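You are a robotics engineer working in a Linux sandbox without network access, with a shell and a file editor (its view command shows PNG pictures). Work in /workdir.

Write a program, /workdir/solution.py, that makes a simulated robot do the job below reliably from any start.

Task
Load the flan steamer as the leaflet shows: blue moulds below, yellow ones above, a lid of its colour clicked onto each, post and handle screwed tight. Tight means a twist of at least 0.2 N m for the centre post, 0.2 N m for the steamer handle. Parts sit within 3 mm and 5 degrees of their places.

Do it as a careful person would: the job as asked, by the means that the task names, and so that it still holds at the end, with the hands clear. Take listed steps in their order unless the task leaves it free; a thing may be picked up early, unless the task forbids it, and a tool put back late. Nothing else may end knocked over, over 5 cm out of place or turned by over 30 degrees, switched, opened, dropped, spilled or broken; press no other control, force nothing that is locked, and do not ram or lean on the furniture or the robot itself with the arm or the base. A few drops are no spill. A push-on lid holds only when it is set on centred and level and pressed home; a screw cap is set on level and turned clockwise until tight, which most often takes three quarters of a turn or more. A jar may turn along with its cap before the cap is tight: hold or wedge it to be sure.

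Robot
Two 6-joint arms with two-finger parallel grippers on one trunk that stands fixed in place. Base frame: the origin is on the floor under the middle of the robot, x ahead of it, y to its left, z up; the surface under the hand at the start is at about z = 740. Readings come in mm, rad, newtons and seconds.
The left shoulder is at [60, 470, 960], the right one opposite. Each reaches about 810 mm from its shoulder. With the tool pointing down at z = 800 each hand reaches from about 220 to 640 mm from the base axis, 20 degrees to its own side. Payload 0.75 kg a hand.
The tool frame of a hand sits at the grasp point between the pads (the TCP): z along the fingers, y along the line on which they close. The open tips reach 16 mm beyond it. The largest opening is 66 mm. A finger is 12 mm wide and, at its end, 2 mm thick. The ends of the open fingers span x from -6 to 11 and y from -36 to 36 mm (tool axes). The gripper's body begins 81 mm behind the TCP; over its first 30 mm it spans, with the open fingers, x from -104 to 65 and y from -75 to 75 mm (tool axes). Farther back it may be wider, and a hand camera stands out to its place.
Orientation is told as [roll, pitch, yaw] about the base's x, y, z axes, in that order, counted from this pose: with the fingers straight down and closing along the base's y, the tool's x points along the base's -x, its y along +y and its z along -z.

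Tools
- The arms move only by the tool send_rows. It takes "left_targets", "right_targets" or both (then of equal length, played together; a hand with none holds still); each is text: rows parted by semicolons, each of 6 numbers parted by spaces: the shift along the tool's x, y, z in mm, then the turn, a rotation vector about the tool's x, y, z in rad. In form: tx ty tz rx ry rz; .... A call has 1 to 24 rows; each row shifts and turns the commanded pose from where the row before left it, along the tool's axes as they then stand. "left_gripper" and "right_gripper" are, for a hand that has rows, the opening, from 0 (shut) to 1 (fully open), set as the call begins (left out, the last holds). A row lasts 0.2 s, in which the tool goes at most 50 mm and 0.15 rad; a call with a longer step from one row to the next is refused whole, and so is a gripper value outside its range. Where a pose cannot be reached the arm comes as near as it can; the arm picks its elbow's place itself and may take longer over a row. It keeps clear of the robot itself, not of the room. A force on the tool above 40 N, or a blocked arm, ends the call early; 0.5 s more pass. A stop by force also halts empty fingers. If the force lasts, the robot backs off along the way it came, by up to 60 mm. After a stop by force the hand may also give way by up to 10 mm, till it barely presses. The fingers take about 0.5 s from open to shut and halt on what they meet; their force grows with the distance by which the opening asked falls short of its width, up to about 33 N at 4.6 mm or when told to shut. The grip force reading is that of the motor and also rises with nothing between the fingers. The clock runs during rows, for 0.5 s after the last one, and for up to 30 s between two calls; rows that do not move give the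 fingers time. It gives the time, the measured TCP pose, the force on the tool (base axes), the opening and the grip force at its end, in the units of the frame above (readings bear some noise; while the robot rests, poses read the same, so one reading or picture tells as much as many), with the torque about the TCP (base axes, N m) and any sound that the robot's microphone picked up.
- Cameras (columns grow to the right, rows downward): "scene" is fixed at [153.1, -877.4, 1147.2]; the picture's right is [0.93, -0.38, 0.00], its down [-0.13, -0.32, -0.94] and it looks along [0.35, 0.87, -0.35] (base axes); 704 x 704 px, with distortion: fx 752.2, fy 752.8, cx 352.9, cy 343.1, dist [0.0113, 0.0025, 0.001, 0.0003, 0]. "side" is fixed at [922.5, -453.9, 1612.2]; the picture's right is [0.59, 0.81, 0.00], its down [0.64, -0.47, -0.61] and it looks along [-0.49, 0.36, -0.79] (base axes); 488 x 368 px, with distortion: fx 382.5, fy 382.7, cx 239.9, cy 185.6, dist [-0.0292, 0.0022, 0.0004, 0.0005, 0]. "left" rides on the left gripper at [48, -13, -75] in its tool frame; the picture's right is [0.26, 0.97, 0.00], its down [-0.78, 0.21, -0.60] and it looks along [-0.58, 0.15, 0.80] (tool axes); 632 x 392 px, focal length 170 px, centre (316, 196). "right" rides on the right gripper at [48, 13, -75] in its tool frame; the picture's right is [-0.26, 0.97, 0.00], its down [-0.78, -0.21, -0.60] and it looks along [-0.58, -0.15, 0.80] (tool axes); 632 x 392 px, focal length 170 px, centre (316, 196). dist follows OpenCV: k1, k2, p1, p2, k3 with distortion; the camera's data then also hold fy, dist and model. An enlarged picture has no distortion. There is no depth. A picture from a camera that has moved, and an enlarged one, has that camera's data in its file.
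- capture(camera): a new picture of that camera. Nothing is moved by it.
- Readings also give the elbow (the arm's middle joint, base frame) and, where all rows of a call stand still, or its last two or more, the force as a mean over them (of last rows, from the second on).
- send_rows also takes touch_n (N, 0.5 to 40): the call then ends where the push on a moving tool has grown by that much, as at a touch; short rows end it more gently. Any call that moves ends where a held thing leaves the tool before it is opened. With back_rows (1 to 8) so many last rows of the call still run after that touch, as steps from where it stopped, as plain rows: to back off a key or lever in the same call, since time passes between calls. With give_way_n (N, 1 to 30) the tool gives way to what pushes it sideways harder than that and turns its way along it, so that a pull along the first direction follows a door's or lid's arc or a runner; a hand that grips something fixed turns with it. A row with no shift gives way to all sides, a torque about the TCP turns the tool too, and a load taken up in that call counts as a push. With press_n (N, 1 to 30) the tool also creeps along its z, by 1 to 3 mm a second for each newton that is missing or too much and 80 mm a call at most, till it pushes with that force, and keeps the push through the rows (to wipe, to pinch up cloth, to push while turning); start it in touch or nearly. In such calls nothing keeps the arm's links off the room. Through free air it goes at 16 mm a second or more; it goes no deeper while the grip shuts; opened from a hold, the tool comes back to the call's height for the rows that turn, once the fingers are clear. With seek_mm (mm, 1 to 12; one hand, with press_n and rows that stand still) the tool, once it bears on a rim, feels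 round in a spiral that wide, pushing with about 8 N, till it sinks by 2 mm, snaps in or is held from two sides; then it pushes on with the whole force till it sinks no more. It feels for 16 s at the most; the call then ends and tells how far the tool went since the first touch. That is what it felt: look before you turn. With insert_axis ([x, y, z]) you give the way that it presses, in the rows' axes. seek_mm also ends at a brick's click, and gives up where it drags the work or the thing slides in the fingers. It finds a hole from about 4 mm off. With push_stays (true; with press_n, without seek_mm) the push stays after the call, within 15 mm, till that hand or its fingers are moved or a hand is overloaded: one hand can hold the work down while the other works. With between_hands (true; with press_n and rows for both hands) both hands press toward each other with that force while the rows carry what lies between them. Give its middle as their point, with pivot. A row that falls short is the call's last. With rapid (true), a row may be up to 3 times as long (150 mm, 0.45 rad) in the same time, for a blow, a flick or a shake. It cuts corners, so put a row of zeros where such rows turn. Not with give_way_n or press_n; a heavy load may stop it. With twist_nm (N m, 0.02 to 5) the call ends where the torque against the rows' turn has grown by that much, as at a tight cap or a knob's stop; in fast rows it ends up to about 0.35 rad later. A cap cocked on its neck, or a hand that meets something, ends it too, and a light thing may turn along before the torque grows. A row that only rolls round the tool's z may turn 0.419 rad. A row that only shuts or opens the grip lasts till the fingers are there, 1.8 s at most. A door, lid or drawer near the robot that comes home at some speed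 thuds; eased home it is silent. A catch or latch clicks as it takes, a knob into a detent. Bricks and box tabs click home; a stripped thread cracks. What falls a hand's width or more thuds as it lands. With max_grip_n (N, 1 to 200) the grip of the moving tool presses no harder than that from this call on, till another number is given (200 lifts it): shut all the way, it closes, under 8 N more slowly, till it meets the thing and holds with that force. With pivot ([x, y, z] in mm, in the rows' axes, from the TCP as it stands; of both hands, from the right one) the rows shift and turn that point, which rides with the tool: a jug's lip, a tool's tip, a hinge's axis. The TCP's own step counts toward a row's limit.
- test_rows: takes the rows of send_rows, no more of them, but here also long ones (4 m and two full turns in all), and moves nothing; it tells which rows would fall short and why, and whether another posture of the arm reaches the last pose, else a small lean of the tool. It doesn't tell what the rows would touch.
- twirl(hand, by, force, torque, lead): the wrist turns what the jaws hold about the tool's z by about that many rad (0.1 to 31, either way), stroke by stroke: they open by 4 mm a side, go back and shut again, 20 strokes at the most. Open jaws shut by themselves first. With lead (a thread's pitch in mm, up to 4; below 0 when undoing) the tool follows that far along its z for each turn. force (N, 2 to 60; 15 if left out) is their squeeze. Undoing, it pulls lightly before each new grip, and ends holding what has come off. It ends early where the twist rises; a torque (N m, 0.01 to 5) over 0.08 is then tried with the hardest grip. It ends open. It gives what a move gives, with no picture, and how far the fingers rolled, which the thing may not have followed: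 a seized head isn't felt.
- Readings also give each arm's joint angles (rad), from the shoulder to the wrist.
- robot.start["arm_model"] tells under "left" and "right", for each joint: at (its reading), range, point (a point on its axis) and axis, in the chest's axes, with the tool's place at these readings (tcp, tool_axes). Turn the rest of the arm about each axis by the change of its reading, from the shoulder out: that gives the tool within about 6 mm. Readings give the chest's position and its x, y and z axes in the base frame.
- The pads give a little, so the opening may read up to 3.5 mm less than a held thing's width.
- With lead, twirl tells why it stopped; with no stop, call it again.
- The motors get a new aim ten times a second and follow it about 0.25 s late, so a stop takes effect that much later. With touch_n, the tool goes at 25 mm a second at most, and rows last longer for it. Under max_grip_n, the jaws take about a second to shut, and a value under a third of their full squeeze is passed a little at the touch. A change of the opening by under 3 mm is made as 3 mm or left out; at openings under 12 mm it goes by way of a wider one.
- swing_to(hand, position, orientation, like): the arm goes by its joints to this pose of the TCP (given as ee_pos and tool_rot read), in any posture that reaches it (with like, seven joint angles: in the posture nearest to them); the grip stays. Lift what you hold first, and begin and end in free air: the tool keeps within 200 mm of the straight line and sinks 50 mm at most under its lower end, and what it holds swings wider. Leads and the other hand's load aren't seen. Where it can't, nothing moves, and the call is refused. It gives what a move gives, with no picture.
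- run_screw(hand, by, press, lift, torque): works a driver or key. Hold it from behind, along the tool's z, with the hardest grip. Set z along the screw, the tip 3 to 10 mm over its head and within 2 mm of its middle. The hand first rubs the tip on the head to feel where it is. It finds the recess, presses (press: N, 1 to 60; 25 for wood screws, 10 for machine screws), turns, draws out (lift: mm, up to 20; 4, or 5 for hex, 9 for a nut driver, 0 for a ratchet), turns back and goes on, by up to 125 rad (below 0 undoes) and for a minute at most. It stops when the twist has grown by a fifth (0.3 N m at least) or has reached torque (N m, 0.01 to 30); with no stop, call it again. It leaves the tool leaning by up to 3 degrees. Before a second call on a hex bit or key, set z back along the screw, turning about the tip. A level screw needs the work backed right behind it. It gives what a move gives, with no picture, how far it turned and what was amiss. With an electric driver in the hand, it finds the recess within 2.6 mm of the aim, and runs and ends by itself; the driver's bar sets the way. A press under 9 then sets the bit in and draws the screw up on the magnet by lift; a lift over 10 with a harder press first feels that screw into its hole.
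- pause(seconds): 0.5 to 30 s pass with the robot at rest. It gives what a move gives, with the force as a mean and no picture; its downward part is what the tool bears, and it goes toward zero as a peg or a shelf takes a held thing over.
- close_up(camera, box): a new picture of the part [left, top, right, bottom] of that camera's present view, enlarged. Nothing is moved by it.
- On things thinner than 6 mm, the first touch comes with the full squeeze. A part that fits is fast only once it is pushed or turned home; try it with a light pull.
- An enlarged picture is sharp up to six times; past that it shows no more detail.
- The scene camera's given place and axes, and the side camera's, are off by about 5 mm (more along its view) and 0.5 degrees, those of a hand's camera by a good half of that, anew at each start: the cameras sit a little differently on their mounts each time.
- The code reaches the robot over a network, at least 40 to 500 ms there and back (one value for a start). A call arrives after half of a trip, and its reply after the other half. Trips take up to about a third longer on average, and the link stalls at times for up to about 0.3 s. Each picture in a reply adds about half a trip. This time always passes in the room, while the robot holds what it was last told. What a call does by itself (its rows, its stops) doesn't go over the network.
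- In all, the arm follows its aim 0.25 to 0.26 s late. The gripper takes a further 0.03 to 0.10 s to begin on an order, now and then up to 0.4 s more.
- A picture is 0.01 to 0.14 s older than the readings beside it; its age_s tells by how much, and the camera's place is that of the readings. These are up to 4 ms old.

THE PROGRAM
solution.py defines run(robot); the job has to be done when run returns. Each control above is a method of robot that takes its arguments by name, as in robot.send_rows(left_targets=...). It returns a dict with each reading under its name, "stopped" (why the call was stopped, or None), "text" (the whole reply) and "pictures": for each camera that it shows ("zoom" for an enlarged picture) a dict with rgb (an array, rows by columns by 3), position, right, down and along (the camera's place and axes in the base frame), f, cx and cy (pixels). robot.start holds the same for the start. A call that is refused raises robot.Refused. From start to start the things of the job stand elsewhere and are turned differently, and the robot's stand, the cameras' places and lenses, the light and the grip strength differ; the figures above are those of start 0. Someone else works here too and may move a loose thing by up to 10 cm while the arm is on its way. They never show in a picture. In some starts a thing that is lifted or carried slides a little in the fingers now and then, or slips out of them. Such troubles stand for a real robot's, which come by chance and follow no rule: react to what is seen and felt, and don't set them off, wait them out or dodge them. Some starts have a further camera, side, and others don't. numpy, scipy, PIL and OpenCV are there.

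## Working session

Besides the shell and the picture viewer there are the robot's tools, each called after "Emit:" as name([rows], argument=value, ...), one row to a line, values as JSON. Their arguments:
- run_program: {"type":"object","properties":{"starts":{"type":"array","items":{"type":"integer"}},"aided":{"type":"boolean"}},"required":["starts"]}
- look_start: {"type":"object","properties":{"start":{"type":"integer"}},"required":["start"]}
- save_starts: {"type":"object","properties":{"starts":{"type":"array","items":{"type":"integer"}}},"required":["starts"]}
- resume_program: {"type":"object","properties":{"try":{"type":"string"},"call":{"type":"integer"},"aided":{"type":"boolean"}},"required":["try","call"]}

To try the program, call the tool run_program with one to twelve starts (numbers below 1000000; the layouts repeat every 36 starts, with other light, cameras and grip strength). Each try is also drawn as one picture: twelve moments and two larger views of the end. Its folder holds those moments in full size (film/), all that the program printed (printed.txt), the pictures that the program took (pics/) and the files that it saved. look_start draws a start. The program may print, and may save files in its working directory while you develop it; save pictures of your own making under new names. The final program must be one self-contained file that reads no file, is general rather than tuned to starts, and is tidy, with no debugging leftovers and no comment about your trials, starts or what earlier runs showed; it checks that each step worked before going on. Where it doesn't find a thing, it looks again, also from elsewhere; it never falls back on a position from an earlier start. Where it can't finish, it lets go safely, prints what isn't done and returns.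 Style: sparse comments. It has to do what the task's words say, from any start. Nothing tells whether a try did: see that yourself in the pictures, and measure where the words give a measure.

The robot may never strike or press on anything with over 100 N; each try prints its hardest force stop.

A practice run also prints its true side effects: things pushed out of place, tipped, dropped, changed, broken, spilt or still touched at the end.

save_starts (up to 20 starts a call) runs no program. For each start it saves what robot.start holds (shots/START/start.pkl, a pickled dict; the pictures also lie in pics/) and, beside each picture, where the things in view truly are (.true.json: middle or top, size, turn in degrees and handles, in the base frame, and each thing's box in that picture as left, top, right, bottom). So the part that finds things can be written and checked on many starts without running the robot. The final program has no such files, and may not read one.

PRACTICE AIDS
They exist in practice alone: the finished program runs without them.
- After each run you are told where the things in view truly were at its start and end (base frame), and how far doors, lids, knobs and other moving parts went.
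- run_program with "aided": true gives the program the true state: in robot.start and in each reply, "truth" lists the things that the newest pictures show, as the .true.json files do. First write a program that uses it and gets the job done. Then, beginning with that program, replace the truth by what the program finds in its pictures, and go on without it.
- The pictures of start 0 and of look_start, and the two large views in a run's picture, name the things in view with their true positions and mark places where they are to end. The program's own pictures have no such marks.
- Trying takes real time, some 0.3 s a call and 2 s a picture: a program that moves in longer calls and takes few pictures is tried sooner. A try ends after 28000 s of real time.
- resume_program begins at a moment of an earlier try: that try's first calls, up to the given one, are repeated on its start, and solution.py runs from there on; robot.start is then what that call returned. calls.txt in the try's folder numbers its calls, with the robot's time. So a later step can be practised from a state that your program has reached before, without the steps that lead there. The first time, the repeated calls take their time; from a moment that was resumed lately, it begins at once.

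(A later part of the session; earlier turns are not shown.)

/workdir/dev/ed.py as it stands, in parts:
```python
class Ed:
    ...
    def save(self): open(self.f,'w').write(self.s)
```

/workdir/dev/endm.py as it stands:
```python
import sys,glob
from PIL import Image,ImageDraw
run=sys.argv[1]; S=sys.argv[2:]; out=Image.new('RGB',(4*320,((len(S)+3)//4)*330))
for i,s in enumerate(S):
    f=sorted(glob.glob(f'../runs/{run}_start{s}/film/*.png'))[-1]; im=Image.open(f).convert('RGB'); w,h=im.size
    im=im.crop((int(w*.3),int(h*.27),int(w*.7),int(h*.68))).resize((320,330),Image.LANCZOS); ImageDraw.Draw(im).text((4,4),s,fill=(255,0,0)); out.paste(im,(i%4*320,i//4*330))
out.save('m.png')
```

```bash
cd /workdir; for s in 300 319; do echo == $s; grep -n -i "twirl" runs/052_start$s/calls.txt | cut -c1-260; done; sed -n 1,400p dev/p4_job.py | head -420
```

```text
== 300
== 319


# ---------------------------------------------------------------- the job

TILTS = np.array([15, 10, 20, 5, 25, 0, 30, 35, 40, 45, 47.5, 50, 52.5, 55, -15, -25, -35, -45]) * DEG
LYING, LYING_TILTS = 82 * DEG, np.array([90, 75, 105, 60, 120, -90, -75, -105, -60, -120]) * DEG
HAUL_TILTS = np.r_[LYING_TILTS, np.array([45, 135, 35, 145, -45, -135, -35, -145]) * DEG]
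TURNS = np.arange(72) * 5 * DEG
COSTS = (1.15, 2.0, 4.0, 12.0)
NUDGES = [np.zeros(3), *(polar(r, a) for r, n in ((1.8, 6), (3.6, 10)) for a in np.arange(n) * 2 * np.pi / n)]
STOREYS = (("blue", POST_KIND), ("yellow", HANDLE_KIND))
FULL_KIND = Kind("full steamer", Shape((AXIS, (86, 0, "steel", 86, 158, "steel", 63, 174, "steel", 0, 174))), 0)
TIGHT = 0.24  # N m, with some to spare
FREE_RUN = 17.5  # rad of thread before a screw comes near its seat
DRAG = 0.8 * DEG  # how far a rack turns along as the screw on it gets tight


def grasp_of(kind, tilt, turn=0.0):
    """The hand's pose in the frame of the thing that it pinches; a far mould is taken nearer to the fingertips."""
    R, far = tool_axes(turn, tilt), kind in MOULD_KINDS.values() and 49 * DEG < tilt < 56 * DEG
    return frame(kind.pinch * UP - R @ (kind.pad + [0, 0, 4.5 * far]), R)


def drawn_up(hand, height):
    """The hand raised by this height, square to the line on which the fingers close."""
    way = UP - hand[2, 1] * hand[:3, 1]
    return frame(way * height / way[2]) @ hand


def about(point, angle):
    return upright(point, angle) @ frame(-point)


class Seat:
    """A place for a thing: on a part of the steamer or, with no base, on the table."""

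    def __init__(self, kind, base, at, axes=np.eye(3)):
        self.kind, self.base, self.at, self.axes = kind, base, np.array(at, float), axes

    def pose(self, turn=0.0):
        pose = (self.base.pose if self.base else np.eye(4)) @ frame(self.at, self.axes @ rot(turn * UP))
        on_stud = self.base and self.kind in (RACK_KIND, *SCREWS)
        return upright(pose[:3, 3], yaw_of(pose)) if on_stud else pose

    def tipped(self, angle):
        """The seat of a lying thing, with its foot raised by this angle."""
        R = rot(rotvec(self.axes) * (1 + angle / LYING))
        return Seat(self.kind, None, self.at + (self.axes - R)[:, 2] * self.kind.pinch, R)

    def root(self):
        """The rack or pan by which the seat is found."""
        thing = self.base
        while thing.kind not in (RACK_KIND, PAN_KIND):
            thing = thing.base
        return thing

    def surroundings(self, margin):
        root, spot = self.root(), self.pose()[:3, 3]
        points = apply(root.pose, block((-84, -84, 0), (84, 84, 0), 14))
        return points[(np.hypot(*(points - spot).T[:2]) < 72 + margin)
                      & (np.hypot(*(points - root.at).T[:2]) < 85 + margin)]

    def takes(self, pose, across=2.6, up=2.6, lean=5 * DEG):
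        off = inv(self.pose()) @ pose
        return apart(off[:3, 3], (0, 0)) < across and abs(off[2, 3]) < up and lean_of(off) < lean


class Job(Bench):
    handle_ready, scene, alarms, flaws = False, None, 0, ()

    # ---- planning

    def fits(self, arm, hand, thing, pose, base, margin, gape=None):
        """Whether the open hand can come down to this pose, where it holds the thing, and rise again."""
        if arm.stretch(hand) > REACH + 11:
            return False
        kind, there = thing.kind, Thing(thing.kind, pose)
        others = self.around(hand[:3, 3], thing, within=420)
        fingers = apply(hand, hand_cloud(gape or kind.gape)[len(HAND_BODY):])
        body = np.r_[apply(hand, HAND_BODY), arm.forearm(hand)]
        in_room = (body @ [1, 0, -0.4] + 0.4 * TABLE < max(pose[0, 3] + 20, 650)).all()  # the leaflet leans back
        return (in_room and body[:, 1].max() < max(pose[1, 3] + 90, 700)
                and (body[:, ::2] > PLINTH + arm.berth).any(1).all()
                and headroom(body, pillars([*others, there]), margin) > margin / 2
                and headroom(fingers, pillars(t for t in others if t is not base), margin / 3) > 0.5
                and arm.reaches(hand) and arm.reaches(raised(hand, thing.shape.height - kind.pinch + 48), 7))

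    def posture(self, arm, thing, pose, grasp, base=None):
        """The cost and the angle of the easiest turn of the grasp about the thing's axis."""
        hands = np.array([pose @ upright((0, 0, 0), turn) @ grasp for turn in TURNS])
        easy = tool_axes(arm.bearing(pose[:3, 3]), 15 * DEG)
        costs = np.arccos(np.clip(((hands[:, :3, :3] * easy).sum((1, 2)) - 1) / 2, -1, 1)) + 3 * np.abs(hands[:, 2, 1])
        order = [k for k in np.argsort(costs) if abs(hands[k, 2, 1]) < 0.22 and hands[k, 2, 2] < -0.5]
        for margin, extra in ((14, 0), (6, 1.0)):
            for k in order:
                if self.fits(arm, hands[k], thing, pose, base, margin):
                    return costs[k] + extra + max(arm.stretch(hands[k]) - 550, 0) / 150, TURNS[k]
        return np.inf, None

    def turn_at(self, arm, thing, seat, grasp):
        turn = self.posture(arm, thing, seat.pose(), grasp, seat.base)[1]
        if turn is None:
            raise Trouble(f"the {thing.kind.name} can't be set down with this grasp")
        return turn

    def plan(self, thing, seats, most, tilts=TILTS):
        """The best (arm, grasp, seat) that takes the thing straight to one of the seats below this cost, or None."""
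        best = most, None
        for arm in self.arms:
            for tilt in tilts:
                if abs(tilt - TILTS[0]) >= best[0]:
                    continue
                cost, turn = self.posture(arm, thing, thing.level(), grasp_of(thing.kind, tilt))
                for seat in seats if cost < best[0] else ():
                    total = cost + self.posture(arm, thing, seat.pose(), grasp_of(thing.kind, tilt), seat.base)[0]
                    if total < best[0]:
                        best = total, (arm, grasp_of(thing.kind, tilt, turn), seat)
        return best[1]

    def handy(self, thing, pose):
        """Whether the thing is easy to take, even past the full steamer; standing, by the arm nearest the pan."""
        self.things.append(Thing(FULL_KIND, self.pan.pose))
        point, tilts = (self.pan.at, (15, 25, 35)) if lean_of(pose) < 45 * DEG else (pose[:3, 3], (50, 55))
        arm = self.nearest_arm(point)
        easy = all(any(self.posture(arm, thing, frame(polar(extra, arm.bearing(pose[:3, 3]))) @ pose,
                                    grasp_of(thing.kind, tilt * DEG))[0] < 0.8 for tilt in tilts)
                   for extra in (20, 0))
        self.things.pop()
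        return easy

    def spare_seats(self, thing, lying, picky=True):
        """Free places on the table, the best first, if `picky` handy ones; lying, the foot points toward the arm."""
        columns, shape = pillars(t for t in self.things if t is not thing)[1:], thing.shape
        spots, tried = block((300, -420 if lying else -200 if picky else -344, TABLE), (600, 620, TABLE), 12), []
        room = (np.linalg.norm(spots[:, None, :2] - columns[:, :2], axis=2) - columns[:, 2]).min(1)
        room -= max(shape.radius, shape.height / 2 * lying)
        for k in np.argsort(np.linalg.norm(spots[:, :2] - thing.at[:2], axis=1) + 15 * np.maximum(55 - room, 0)):
            if room[k] > 14 and all(apart(spots[k], spot) > 35 for spot in tried):
                tried.append(spots[k])
                for swing in (0, 0.55, -0.55)[:1 + 2 * lying]:
                    R = rot(polar(LYING * lying, self.nearest_arm(spots[k]).bearing(spots[k]) + swing + np.pi / 2))
                    foot = spots[k] - R[:, 2] * [1, 1, 0] * shape.height / 2 - (shape.outline @ R[2]).min() * UP
                    if not picky or self.handy(thing, frame(foot, R)):
                        yield Seat(thing.kind, None, foot, R)

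    # ---- moving a thing

    def take_hold(self, arm, thing, grasp, look, gape=None):
        clear = thing.cloud()[:, 2].max() - apply(thing.pose @ grasp, TIP)[2] + 8
        self.travel(arm, drawn_up(thing.level() @ grasp, clear + 30), gape or thing.kind.gape)
        look(30)
        if thing.base is None:
            self.review(arm)
        for _ in range(3):
            arm.move(drawn_up(thing.pose @ grasp, clear), pace=20)
            look(6)
            if apart(apply(arm.hand, TIP), apply(drawn_up(thing.pose @ grasp, clear), TIP)) < 2.5:
                break
        arm.move(thing.pose @ grasp, pace=20)
        if arm.hand[2, 3] > (thing.pose @ grasp)[2, 3] + 6:  # the fingertips bear on something
            arm.move(raised(arm.hand, 2), free=False)

    def close(self, arm, thing):
        arm.grip(0, 2)
        log("gripped", thing.kind.name, arm.width, arm.reply[arm.name + "_gripper_force"])  #D
        if abs(arm.width - thing.kind.width) > 5.5:
            words = f"the fingers missed the {thing.kind.name}"
            raise Trouble(words) if thing.base else self.doubt(thing, words)

    def pick(self, arm, thing, grasp, learn=True, gape=None):
        self.take_hold(arm, thing, grasp, lambda search: self.sight(arm, thing, search, learn), gape)
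        self.close(arm, thing)
        held = inv(arm.hand) @ thing.pose
        thing.held = frame((0, -apply(held, thing.kind.pinch * UP)[1], 0)) @ held
        arm.load, thing.floor = thing, None
        arm.move(raised(arm.hand, 25), pace=15)
        self.sight_load(arm, arm.view(thing.cloud(8, arm.hand @ thing.held)))

    def bring(self, arm, seat):
        """Takes the load to just above the seat; gives the function that tells the hand's pose for a height."""
        thing = arm.load
        turn = self.turn_at(arm, thing, seat, inv(thing.held))
        goal = lambda height: raised(seat.pose(turn), height) @ inv(thing.held)
        self.travel(arm, goal(18 + thing.kind.engage if seat.base else 55), focus=thing.held[:3, 3])
        return goal

    def look_at_seat(self, arm, seat, search, touching=False):
        thing, root = arm.load, seat.root()
        view = arm.view(np.r_[seat.surroundings(search), thing.cloud(5, arm.hand @ thing.held)])
        seen = self.sight_load(arm, view)
        if thing.kind is not RACK_KIND:
            self.sight_family(arm, view, root, search, steady=len(self.family(root)) > 3 and not touching)
        elif search > 10 and self.pan_change(self.scene) > 0.08 * 3 ** self.alarms:  # a rack hides its seat
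            self.alarms += 1
            raise self.astray(arm, "the steamer has been moved")
        log("   off", difference(thing.pose, seat.pose())[:5] * [1, 1, 1, 57, 57])  #D
        return seen

    def insert(self, arm, seat):
        thing, engage, rack, askew = arm.load, arm.load.kind.engage, arm.load.kind is RACK_KIND, 0
        goal = self.bring(arm, seat)
        self.look_at_seat(arm, seat, 30)
        for _ in range(4):
            arm.move(goal(engage + 4), pace=12, focus=thing.held[:3, 3])
            self.look_at_seat(arm, seat, 3)
            if seat.takes(thing.pose, 0.9, engage + 8, 2 * DEG):
                break
        for k, nudge in enumerate(NUDGES if rack else NUDGES[:7]):
            if k:
                arm.move(raised(arm.hand, 3), frame(nudge) @ goal(engage + 3), pace=8, focus=thing.held[:3, 3])
            for _ in range(2):
                arm.move(frame(nudge) @ goal(max(engage - 8, -2)), pace=6, focus=thing.held[:3, 3], free=False)
                miss = (arm.hand @ thing.held)[:3, 3] - seat.pose()[:3, 3]
                log("   down", k, miss, arm.reply[arm.name + "_wrist_force"])  #D
                if miss[2] < engage - 2.8 or k or apart(miss, nudge) < 0.8:
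                    break
                nudge = -miss * [1, 1, 0]
            if miss[2] < engage - 2.8:
                if engage > 8:
                    arm.move(frame(nudge) @ goal(-2), pace=8, focus=thing.held[:3, 3], free=False)
                if not self.look_at_seat(arm, seat, 3, True) and thing.kind in SCREWS:
                    break
                if seat.takes(thing.pose, 4, 3, 6 * DEG):
                    return
                arm.move(raised(arm.hand, engage + 3), pace=8, focus=thing.held[:3, 3])
                self.look_at_seat(arm, seat, 3)
                askew += 1
                if rack and askew > 1:
                    break
        words = f"the {thing.kind.name} doesn't go into its place"
        raise self.astray(arm, words) if rack else Trouble(words)

    def let_go(self, arm, thing):
        arm.load = None
        arm.grip(thing.kind.gape, 2)
        arm.move(raised(arm.hand, thing.shape.height - thing.kind.pinch + 40), pace=15)

    def set_aside(self, arm, lying, *planned):
        thing = arm.load
        for seat in chain(planned, self.spare_seats(thing, lying), self.spare_seats(thing, lying, picky=False)):
            if self.posture(arm, thing, seat.pose(), inv(thing.held))[1] is not None:
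                goal = self.bring(arm, seat)
                self.sight_load(arm, arm.view(thing.cloud(8, arm.hand @ thing.held)))
                self.review(arm)
                self.touch_down(arm, goal)
                thing.pose, thing.floor = arm.hand @ thing.held, TABLE if lean_of(seat.pose()) < DEG else None
                thing.pose = raised(thing.pose, max(TABLE - thing.cloud()[:, 2].min(), 0))
                return self.let_go(arm, thing)
        self.touch_down(arm, lambda height, hand=arm.hand: raised(hand, height - headroom(
            thing.cloud(0, hand @ thing.held), pillars(t for t in self.things if t is not thing), 0)))
        thing.pose = arm.hand @ thing.held
        self.forget(thing)
        self.let_go(arm, thing)

    @staticmethod
    def touch_down(arm, goal):
        """Lowers the load in steps until the hand stays behind."""
        for height in (7, 1, -4, -9, -14):
            arm.move(goal(height), pace=12, focus=arm.load.held[:3, 3], free=height > 5)
            log("   touch", height, arm.hand[2, 3] - goal(0)[2, 3], arm.reply[arm.name + "_wrist_force"])  #D
            if height < 5 and arm.hand[2, 3] - goal(height)[2, 3] > 2.8:
                break

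    def relay(self, thing, most, lying=False):
        """Stands or lays a thing where it can be taken better; tells whether there was a way to, below this cost."""
        tilts = [tilt for tilt in (LYING_TILTS if lying else TILTS) if any(
            self.posture(arm, thing, thing.level(), grasp_of(thing.kind, tilt))[0] < most for arm in self.arms)]
        for seat in self.spare_seats(thing, lying) if tilts else ():
            plan = self.plan(thing, [seat], most, tilts)
            if plan:
                arm, grasp, _ = plan
                log("RELAY", thing.kind.name, thing.at, arm.name, seat.at, "lean", lean_of(thing.level()) / DEG, "lying" * lying, "tilt", np.arctan2(np.hypot(*grasp[:2, 2]), -grasp[2, 2]) / DEG)  #D
                self.tune(arm)
                self.pick(arm, thing, grasp)
                self.set_aside(arm, lying, seat)
                return True
        return False

    def haul(self, thing):
        """Lays a fallen thing in the open, held at the very tips of a hand that may lean sideways; tells if it did."""
        kind, gape = thing.kind, min(thing.kind.width + 11, FULL_WIDTH)
        grasps = [grasp_of(kind, tilt, turn) for tilt in HAUL_TILTS for turn in TURNS]
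        grasps = sorted((g for g in grasps if (thing.pose @ g)[2, 2] < -0.5), key=lambda g: (thing.pose @ g)[2, 2])
        inverted = lean_of(thing.pose) > 150 * DEG  # it is tipped over part of the way and falls the rest
        seats = [seat.tipped(30 * DEG * inverted) for seat in self.spare_seats(thing, True)]
        for (depth, margin), grasp, arm in product(((11, 12), (11, 6), (13, 6), (15, 6)), grasps, self.arms):
            grasp = grasp @ frame((0, 0, kind.pad[2] - depth))
            hand = thing.pose @ grasp
            if self.fits(arm, hand, thing, thing.pose, None, margin, gape) and arm.reaches(drawn_up(hand, 60), 7):
                seat = next((s for s in seats if self.posture(arm, thing, s.pose(), grasp)[1] is not None), None)
                if seat:
                    log("HAUL", kind.name, thing.middle, arm.name, seat.at, "depth", depth, margin, "roll", np.arcsin(hand[2, 1]) / DEG, "z", hand[:3, 2] * 100)  #D
                    self.tune(arm)
                    self.pick(arm, thing, grasp, gape=gape)
                    self.set_aside(arm, True, seat)
                    if inverted and thing in self.things:
                        self.forget(thing)
                    return True
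        return False

    def bring_forward(self, handle):
        """The handle's stand may lie where the full steamer bars the way to it."""
        lying = lean_of(handle.level()) > 45 * DEG
        if not self.handy(handle, handle.level()):
            if not any(self.relay(handle, most, lying) for most in COSTS) and lying:
                self.haul(handle)
        self.handle_ready = True

    # ---- the steps

    def mount(self, seats):
        """Puts one more loose thing into one of the seats."""
        kind = seats[0].kind
        for thing in self.loose(kind):
            for seat in seats:
                if seat.takes(thing.pose, 3.5, 3.5) and kind not in LID_KINDS.values():
                    return self.adopt(thing, seat)
        shoulder = self.nearest_arm(self.pan.at).shoulder
        thing = max(self.loose(kind), key=lambda t: apart(t.at, shoulder) + 1e4 * (t.floor is None))
        lean, handy = lean_of(thing.level()), self.handy(thing, thing.level())
        for reserve, most in product(sorted({self.left.reserve, 0, -8, -16}, reverse=True), COSTS):
            self.left.reserve = self.right.reserve = reserve
            plan = lean < 30 * DEG and self.plan(thing, seats, most)
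            if plan:
                break
            if (thing.floor is None or not handy) and self.relay(thing, most):
                return
            if most > 3 and lean > 45 * DEG and LYING in kind.leans and not handy and self.relay(thing, most, True):
                return
        else:
            if lean > 45 * DEG and LYING in kind.leans and self.haul(thing):
                return
            raise self.doubt(thing, f"the {kind.name} can't be taken where it lies")
        arm, grasp, seat = plan
        log("MOUNT", kind.name, thing.at, arm.name, "tilt", np.arcsin(-grasp[2, 0]) / DEG, seat.at, "reserve", reserve)  #D
        self.tune(arm)
        if kind is RACK_KIND:
            self.look_at_stud(arm, thing, grasp, seat)
        self.pick(arm, thing, grasp, learn=kind is not RACK_KIND)
        arm.snapped = False
        self.insert(arm, seat)
        if kind in LID_KINDS.values():
            self.click_on(arm, seat)
            return self.let_go(arm, thing)
        thing.pose = arm.hand @ thing.held
        self.let_go(arm, thing)
        self.check(arm, thing, seat)

    def look_at_stud(self, arm, rack, grasp, seat):
        """Looks with the empty hand from where it will hold the rack, which then hides the stud."""
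        turn, root = self.turn_at(arm, rack, seat, grasp), seat.root()
        for height, search in ((STUD + 50, 30), (STUD + 10, 4)):
            self.travel(arm, raised(seat.pose(turn) @ grasp, height), FULL_WIDTH)
            self.sight_family(arm, arm.view(root.cloud(search + 5)), root, search, learn=True)
        self.scene = self.overview()

    def click_on(self, arm, seat):
        """Presses the held lid until it clicks."""
        lid = arm.load
        for attempt in range(3):
            if attempt:
                self.insert(arm, seat)
            before, arm.load = arm.hand, None
            try:
                for force in (8, 15, 21, 26, 30, 33):
                    if not arm.snapped:
                        arm.push(-force * UP, lid.kind.pad)
                        log("   press", force, arm.hand[:3, 3] - before[:3, 3], arm.reply[arm.name + "_wrist_force"], arm.snapped)  #D
            except Stopped:
                arm.sync()
                arm.move(before, pace=8, free=False)
            arm.push(-2 * UP, lid.kind.pad)
            if arm.snapped:
                return self.adopt(lid, seat)
            arm.load = lid
            arm.move(raised(before, 10), pace=10)
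        raise Trouble(f"the {lid.kind.name} didn't click")

    def check(self, arm, thing, seat):
        """Looks whether the thing that was let go sits in its seat."""
        view, rack = arm.view(np.r_[seat.surroundings(12), thing.cloud(5)]), thing.kind is RACK_KIND
        if not rack:
            self.sight_family(arm, view, seat.root(), 4)
        guess = seat.pose(yaw_of(thing.pose) - yaw_of(seat.pose()))
        spread = (2, 1.5, 0.008, 0.03) if thing.kind in SCREWS else (3, 3, 0.03, 0.03)
        fit = self.fit(view, thing, guess, spread=spread, search=4, search_yaw=0.35 * rack)
        show("check " + thing.kind.name, fit)  #D
        log("   placed", difference(fit.pose, guess) * [1, 1, 1, 57, 57, 57])  #D
        if not (fit.good(0.4 if thing.kind in SCREWS else 0.55) and seat.takes(fit.pose, 4 + 2 * rack, 4, 6 * DEG)):
            self.forget(thing)
            raise Trouble(f"the {thing.kind.name} doesn't sit in its place")
        thing.pose = fit.pose
        self.adopt(thing, seat)

    @staticmethod
    def adopt(thing, seat):
        """Counts the thing as a part of the steamer; a mould has some play in its ring."""
        pose = seat.pose(yaw_of(thing.pose) - yaw_of(seat.pose()))
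        play = (thing.at - pose[:3, 3]) * [1, 1, 0] * (thing.kind in MOULD_KINDS.values())
        sunk = (LID_REST - LID_HOME) * UP * (thing.kind in LID_KINDS.values())
```

```bash
cd /workdir/dev; python endm.py 052 300 303 306 309 313 316 319 322 326 329 332 335; sed -n 420,700p p4_job.py; tail -25 ../runs/052_start300/calls.txt | cut -c1-220; cat ../runs/052_start319/printed.txt
```

```text
        """An arm and a tilt with which the thing can be turned about its axis, and half the angle of a stroke."""
        pose = upright(thing.at)
        for half in [h for h in (2.75, 1.4, 1.0, 0.7, 0.5, 0.3) if h >= least or h == 0.3]:
            for tilt in np.array([0] if half > 2 else [5, 10, 15, 20, 25, 30, 35]) * DEG:
                for arm in sorted(self.arms, key=lambda arm: apart(arm.shoulder, thing.at)):
                    hands = [pose @ grasp_of(thing.kind, tilt, arm.bearing(thing.at) + part * half)
                             for part in (1, -1, 0.5, -0.5, 0)]
                    if all(self.fits(arm, hand, thing, pose, thing.base, 6) for hand in hands):
                        return arm, tilt, half
        raise Trouble(f"no hand can turn the {thing.kind.name}")

    def swing(self, arm, axis, angle, width=None, **options):
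        """Turns the hand about an upright axis, anticlockwise."""
        n = int(abs(angle) / 0.135) + 1
        poses = [about(axis, angle * (k + 1) / n) @ arm.hand for k in range(n)]
        arm.move(*poses, width=width, free=width is not None, **options)

    def align(self, rack):
        """Turns the rack, by its hub or by a lid's knob, to stand to the pan's ears as the leaflet shows."""
        arm = self.nearest_arm(rack.at)
        self.tune(arm)
        self.look_from(arm, rack.at, 330)
        view = arm.view(np.r_[rack.cloud(20), self.pan.cloud(22)])
        self.sight_family(arm, view, rack, 20)
        self.pan.pose = upright(self.pan.at, self.heading(view))
        angle, members = wrap(yaw_of(self.pan.pose) + DRAG - yaw_of(rack.pose), 120 * DEG), self.family(rack)
        log("ALIGN", angle / DEG, rack.trims)  #D
        if abs(angle) < (2 + 0.8 * rack.trims) * DEG or rack.trims > 4:
            if abs(angle) > 5 * DEG:
                print(f"A rack stands turned by {abs(angle) / DEG:.0f} degrees from the leaflet's picture.")
            rack.aligned_with, rack.trims = len(members), 0
            return
        rack.trims += 1
        knobs = [t for t in members if t.kind in LID_KINDS.values()]
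        if knobs:
            thing = min(knobs, key=lambda t: apart(t.at, arm.shoulder))
            tilt, (_, turn) = min(((tilt, self.posture(arm, thing, thing.pose, grasp_of(thing.kind, tilt), thing.base))
                                   for tilt in TILTS[:8]), key=lambda option: option[1][0])
            if turn is None:
                raise Trouble("no hand can turn the rack")
            angle = np.clip(angle, -0.3, 0.3)
        else:
            thing, (arm, tilt, half) = rack, self.stroke(rack, 0.5)
            angle = np.clip(angle, -2 * half, 2 * half)
            turn = arm.bearing(rack.at) - angle / 2 - yaw_of(rack.pose)
        look = lambda search: self.sight_family(arm, arm.view(rack.cloud(search + 5)), rack, search)
        self.take_hold(arm, thing, grasp_of(thing.kind, tilt, turn), look)
        goal, slack = yaw_of(rack.pose) + angle, 0.0
        self.close(arm, thing)
        for _ in range(5):
            self.swing(arm, rack.at, angle + slack)
            self.carry_along(rack, about(rack.at, angle * (abs(angle) > 0.07)) @ rack.pose)
            look(4)
            angle, before = wrap(goal - yaw_of(rack.pose)), angle
            log("   left to turn", angle / DEG)  #D
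            if abs(angle) < 0.9 * DEG:
                break
            slack = (slack + np.sign(angle) * 1.8 * DEG * (angle / before > 0.7)) * (angle / before > 0)
        self.let_go(arm, thing)

    def tighten(self, screw):
        """Runs the post or the handle down its thread stroke by stroke, then twists it tight in small steps."""
        rack, kind = screw.base, screw.kind
        arm, tilt, half = self.stroke(screw, 0)
        log("TIGHTEN", arm.name, tilt / DEG, half)  #D
        self.tune(arm)

        def look(search):
            self.sight_family(arm, arm.view(np.r_[rack.cloud(search), screw.cloud(5)]), rack, search)
            screw.pose = upright(screw.at, yaw_of(screw.pose))

        def turn_to(spin, width=None, pace=0.41, **options):
            """Spin counts anticlockwise from the arm's own bearing."""
            if tilt == 0:
                return arm.roll(arm.side * arm.q[5] - spin, width, pace, **options)
            now = wrap(azimuth_of(arm.hand) - arm.bearing(screw.at))
            poses = [upright(screw.at) @ grasp_of(kind, tilt, arm.bearing(screw.at) + s)
                     for s in np.linspace(now, spin, int(abs(spin - now) / min(pace, 0.135)) + 2)[1:]]
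            arm.move(*poses, width=width, free=width is not None, **options)

        self.take_hold(arm, screw, grasp_of(kind, tilt, arm.bearing(screw.at) - yaw_of(screw.pose)), look)
        gape, limit = kind.width + 13, screw.turned + 2.5 * FREE_RUN
        while screw.turned < limit and not screw.tight:
            turn_to(half, gape)
            self.close(arm, screw)
            screw.turned += 2 * half
            turn_to(-half, pace=0.41 if screw.turned < FREE_RUN else 0.05, twist_nm=0.11)
            log("   stroke", screw.turned, arm.q[5], arm.reply[arm.name + "_ft_torque"], arm.hand[:3, 3] - screw.at, arm.reply["stopped"])  #D
            if arm.reply["stopped"] or arm.twist > 0.7 * TIGHT:
                arm.grip(gape)
                arm.sync()
                turn_to(min(half, 1.0), gape)
                self.close(arm, screw)
                screw.tight = self.twist_home(arm, screw, tilt)
            arm.grip(gape)
        screw.home = HUB * UP
        screw.pose = upright(apply(rack.pose, screw.home), yaw_of(screw.pose))
        self.let_go(arm, screw)
        if not screw.tight:
            raise Trouble(f"the {kind.name} doesn't get tight")
        self.flaws += tuple(self.unseated(arm, [t for t in self.things if t.base is rack and t is not screw]))

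    def twist_home(self, arm, screw, tilt):
        """The post is twisted harder, so that it doesn't turn on with the upper rack when the handle gets tight."""
        twists, wanted = [0.0], TIGHT + (0.17 if screw.kind is POST_KIND else 0.05)
        while len(twists) < 17 and np.mean(twists[-2:]) < wanted:
            if tilt == 0:
                arm.roll(0.045)
            else:
                self.swing(arm, screw.at, -0.045, twist=-min(max(twists), wanted))
            twists.append(arm.twist)
            log("   twist", arm.twist, arm.reply[arm.name + "_wrist_force"], *peek(self))  #D
        log("   twists", np.round(twists[1:], 2).tolist())  #D
        return np.convolve(twists, [0.5, 0.5]).max() >= TIGHT

    def sitter(self, seat):
        return next((t for t in self.all(seat.kind) if t.base is seat.base
                     and apart(t.at, seat.pose()[:3, 3]) < 20), None)

    def to_do(self):
        """The first step of the leaflet that is not done: its words, and the call that takes it."""
        base, height = self.pan, BOSS
        for colour, screw_kind in STOREYS:
            seats = [Seat(RACK_KIND, base, height * UP)]
            rack = self.sitter(seats[0])
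            if rack:
                seats = [Seat(MOULD_KINDS[colour], rack, ring) for ring in RINGS]
                if all(map(self.sitter, seats)):
                    seats = [Seat(LID_KINDS[colour], self.sitter(seat), LID_REST * UP) for seat in seats]
                if all(map(self.sitter, seats)):
                    seats = [Seat(screw_kind, rack, (HUB + THREAD) * UP)]
                if rack.aligned_with < len(self.family(rack)) in (1, 7):
                    return "turning the rack", self.align, rack
            free = [seat for seat in seats if not self.sitter(seat)]
            if free:
                return f"setting a {free[0].kind.name} in its place", self.mount, free
            base, height = self.sitter(seats[0]), POST_HEAD
            if not base.tight:
                return f"tightening the {screw_kind.name}", self.tighten, base
            if not self.handle_ready and self.loose(HANDLE_KIND):
                return "bringing the handle within reach", self.bring_forward, self.loose(HANDLE_KIND)[0]
        return None

    def recover(self, trouble=None):
        """Frees the hands after a step that went wrong; a load is stood on the table."""
        for arm, other in (self.arms, self.arms[::-1]):
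            if arm in self.parked and not arm.load:
                continue
            thing = arm.load
            if thing and arm.width < 0.6 * thing.kind.width:
                thing.pose, arm.load = arm.hand @ thing.held, None
                self.forget(thing)
            if not arm.load and arm.width > 6:
                arm.grip(arm.width + 14, 2)
            if arm.path([raised(arm.hand, 45)], 15) and (arm.load or arm.reserve < 16):
                arm.sync()
                if arm.hand[2, 3] < TABLE + 200:
                    arm.move(raised(arm.hand, 45), pace=15)
            else:
                arm.untwist()
            if arm.load:
                self.sight_load(arm, arm.view(thing.cloud(12, arm.hand @ thing.held)))
                if isinstance(trouble, Astray):  # the load waits to one side while the free hand finds the steamer
                    self.bring(arm, Seat(thing.kind, None, (440, 480 * arm.side, TABLE + 110)))
                    self.parked.append(arm)
                    self.seek_pan(other)
                self.set_aside(arm, lean_of(inv(thing.held) @ frame(R=DOWN)) > 58 * DEG)
        bare = [t for t in self.things if t.base and t.kind in MOULD_KINDS.values() and len(self.family(t)) == 1]
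        if isinstance(trouble, Astray) and bare and self.seek_pan(self.nearest_arm(self.pan.at)):
            for mould in self.unseated(self.nearest_arm(self.pan.at), bare):
                self.forget(mould)

    def work(self):
        """Gives None when all is done, else the step at which it gave up."""
        words, setbacks, trouble, known = "finding the parts", 0, None, {kind: kind.count for kind in KINDS}
        while setbacks < 30:
            try:
                if trouble:
                    self.recover(trouble)
                if self.missing(PAN_KIND):
                    self.survey()
                for kind in KINDS:
                    if len(self.all(kind)) < known[kind]:
                        self.search(kind)
                    known[kind] = len(self.all(kind))
                mark(self, words)  #D
                if not self.to_do():
                    return None
                words, step, subject = self.to_do()
                if step == self.mount and not self.loose(subject[0].kind):
                    self.search(subject[0].kind)
                    if not self.loose(subject[0].kind):
                        return f"{words} (none was found)"
                step(subject)
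                trouble = None
            except Exception as error:
                print(f"While {words}: {error}.")
                log("TROUBLE", error, "" if isinstance(error, (Trouble, self.robot.Refused)) else __import__("traceback").format_exc())  #D
                setbacks, trouble = setbacks + 1, error
            for arm in self.arms:
                arm.reserve = (max(arm.reserve, 0) + 8) % 32 if isinstance(trouble, Short) else 0
        return words

    def withdraw(self):
        """Takes both hands clear; a load that is left is set down first."""
        for attempt in range(3):
            try:
                if attempt or any(arm.load for arm in self.arms):
                    self.recover()
                for arm in self.arms:
                    if arm not in self.parked:
                        self.park(arm)
                return
            except Exception as error:
                print(f"While withdrawing: {error}.")


def run(robot):
    job = Job(robot)
    undone = job.work()
    job.withdraw()
    lacking = [f"a {mould.kind.name} with its lid isn't seen in its ring" for mould in job.flaws]
    lacking += [f"{undone}, and all that follows"] if undone else []
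    print(f"Not done: {'; '.join(lacking)}." if lacking else "The steamer is loaded.")
597 709.7 s send_rows
598 715.3 s send_rows
599 716.4 s send_rows
600 720.2 s send_rows
601 721.4 s send_rows
602 725.8 s send_rows
603 726.8 s send_rows
604 730.5 s send_rows
605 731.8 s send_rows
606 738.0 s send_rows
607 743.4 s send_rows
608 747.5 s send_rows
609 748.5 s send_rows
610 749.3 s swing_to
611 750.7 s send_rows
612 752.5 s send_rows
613 753.5 s send_rows
614 754.5 s send_rows
615 755.5 s send_rows
616 756.5 s send_rows
617 757.7 s send_rows
618 759.4 s send_rows
619 761.6 s send_rows
620 761.7 s close_up
621 765.2 s send_rows
While setting a rack in its place: the rack is not where it was.
While setting a post in its place: the post doesn't go into its place.
While setting a post in its place: the post is not where it was.
While setting a post in its place: the left hand can't reach [465. 354. 755.].
The steamer is loaded.
```

View /workdir/dev/m.png

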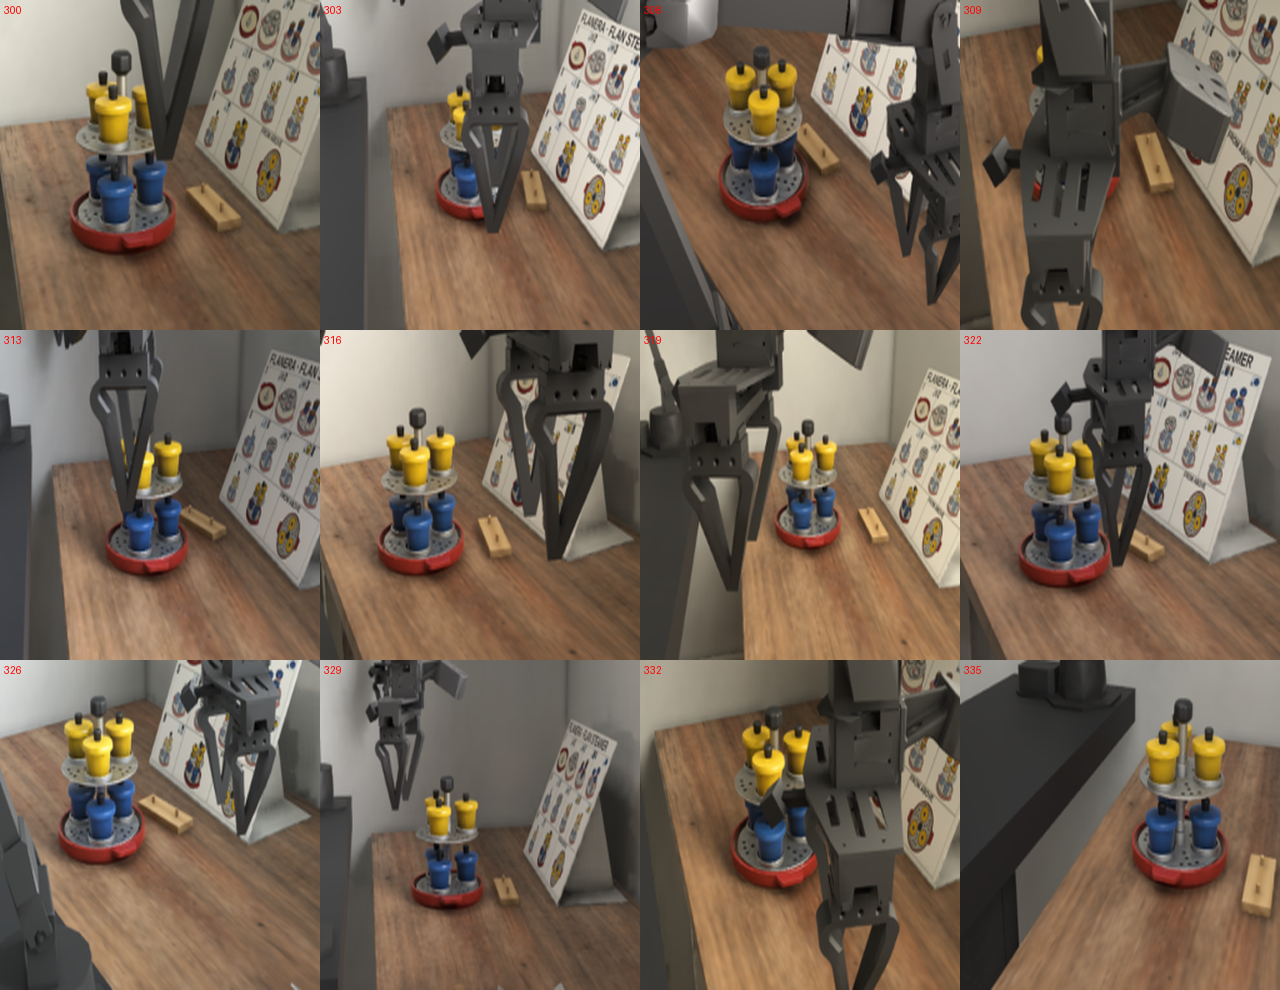

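View /workdir/runs/052_start319/film.png

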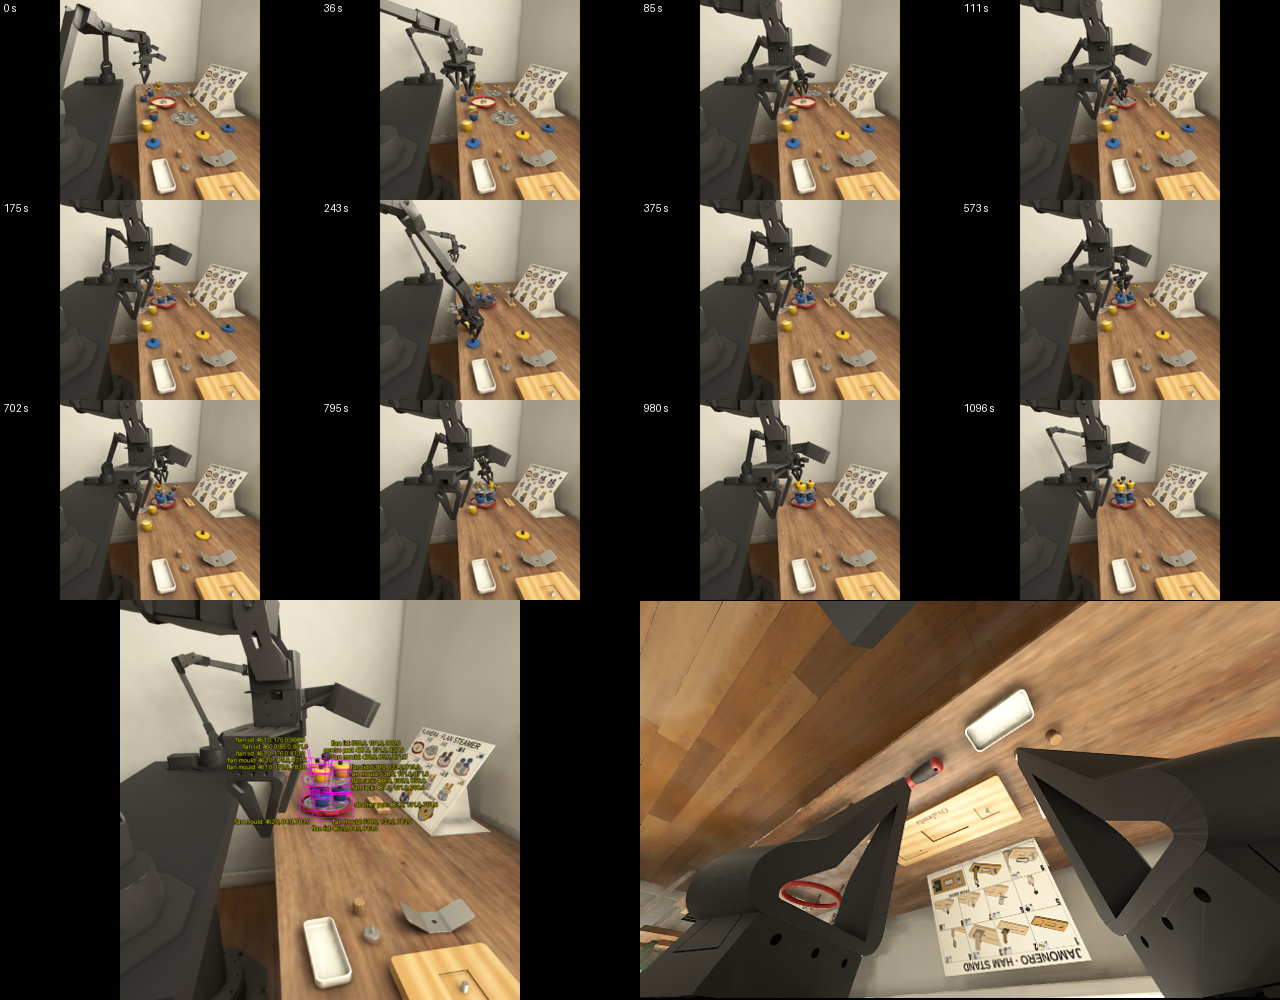

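```bash
cd /workdir/dev; cat > lastp.py <<'E'
import sys,glob
from PIL import Image,ImageDraw
run=sys.argv[1]; S=sys.argv[2:]; W,H=400,330; out=Image.new('RGB',(4*W,((len(S)+3)//4)*H))
for i,s in enumerate(S):
    fs=sorted(glob.glob(f'../runs/{run}_start{s}/pics/*.png')+glob.glob(f'../runs/{run}_start{s}/pics/*.jpg')); f=fs[-1]; print(s,len(fs),f)
    im=Image.open(f).convert('RGB'); im.thumbnail((W,H)); ImageDraw.Draw(im).text((4,4),s,fill=(255,0,0)); out.paste(im,(i%4*W,i//4*H))
out.save('m2.png')
E
python lastp.py 052 300 303 306 309 313 316 319 322 326 329 332 335; grep -n "^RINGS\|^HUB\|^THREAD\|RINGS *=\|HUB,\|BOSS," p*_*.py | head; ls ../runs/052_start309/film
```

```text
300 246 ../runs/052_start300/pics/670_zoom.png
303 253 ../runs/052_start303/pics/696_zoom.png
306 264 ../runs/052_start306/pics/780_zoom.png
309 242 ../runs/052_start309/pics/664_zoom.png
313 255 ../runs/052_start313/pics/767_zoom.png
316 259 ../runs/052_start316/pics/709_zoom.png
319 286 ../runs/052_start319/pics/818_zoom.png
322 268 ../runs/052_start322/pics/740_zoom.png
326 248 ../runs/052_start326/pics/695_zoom.png
329 244 ../runs/052_start329/pics/670_zoom.png
332 268 ../runs/052_start332/pics/710_zoom.png
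335 243 ../runs/052_start335/pics/660_zoom.png
p1_v2.py:146:BOSS, POST_HEAD, STUD, MOULD_HEIGHT = 18.0, 68.0, 31.0, 45.0
p1_v2.py:147:RINGS = [polar(RING_RADIUS, a * DEG, PLATE) for a in (0, 120, 240)]
p1_v2.py:151:                    24, 6, "mirror", 22, BOSS, "steel", 4, BOSS, "mirror", 4, 47.8, "mirror", 3, 49, "steel", 0, 49)))
p1_v2.py:152:RACK = Shape((AXIS, (82, 0.8, "mirror", 82, PLATE, "steel", 11, PLATE, "steel", 11, HUB, "steel", 0, HUB)),
p1_vision.py:146:BOSS, POST_HEAD, STUD, MOULD_HEIGHT = 18.0, 68.0, 31.0, 45.0
p1_vision.py:147:RINGS = [polar(RING_RADIUS, a * DEG, PLATE) for a in (0, 120, 240)]
p1_vision.py:151:                    24, 6, "mirror", 22, BOSS, "steel", 4, BOSS, "mirror", 4, 47.8, "mirror", 3, 49, "steel", 0, 49)))
p1_vision.py:152:RACK = Shape((AXIS, (82, 0.8, "mirror", 82, PLATE, "steel", 11, PLATE, "steel", 11, HUB, "steel", 0, HUB)),
00_0s.png
01_33s.png
02_64s.png
03_103s.png
04_146s.png
05_210s.png
06_297s.png
07_415s.png
08_537s.png
09_662s.png
10_775s.png
11_864s.png
```

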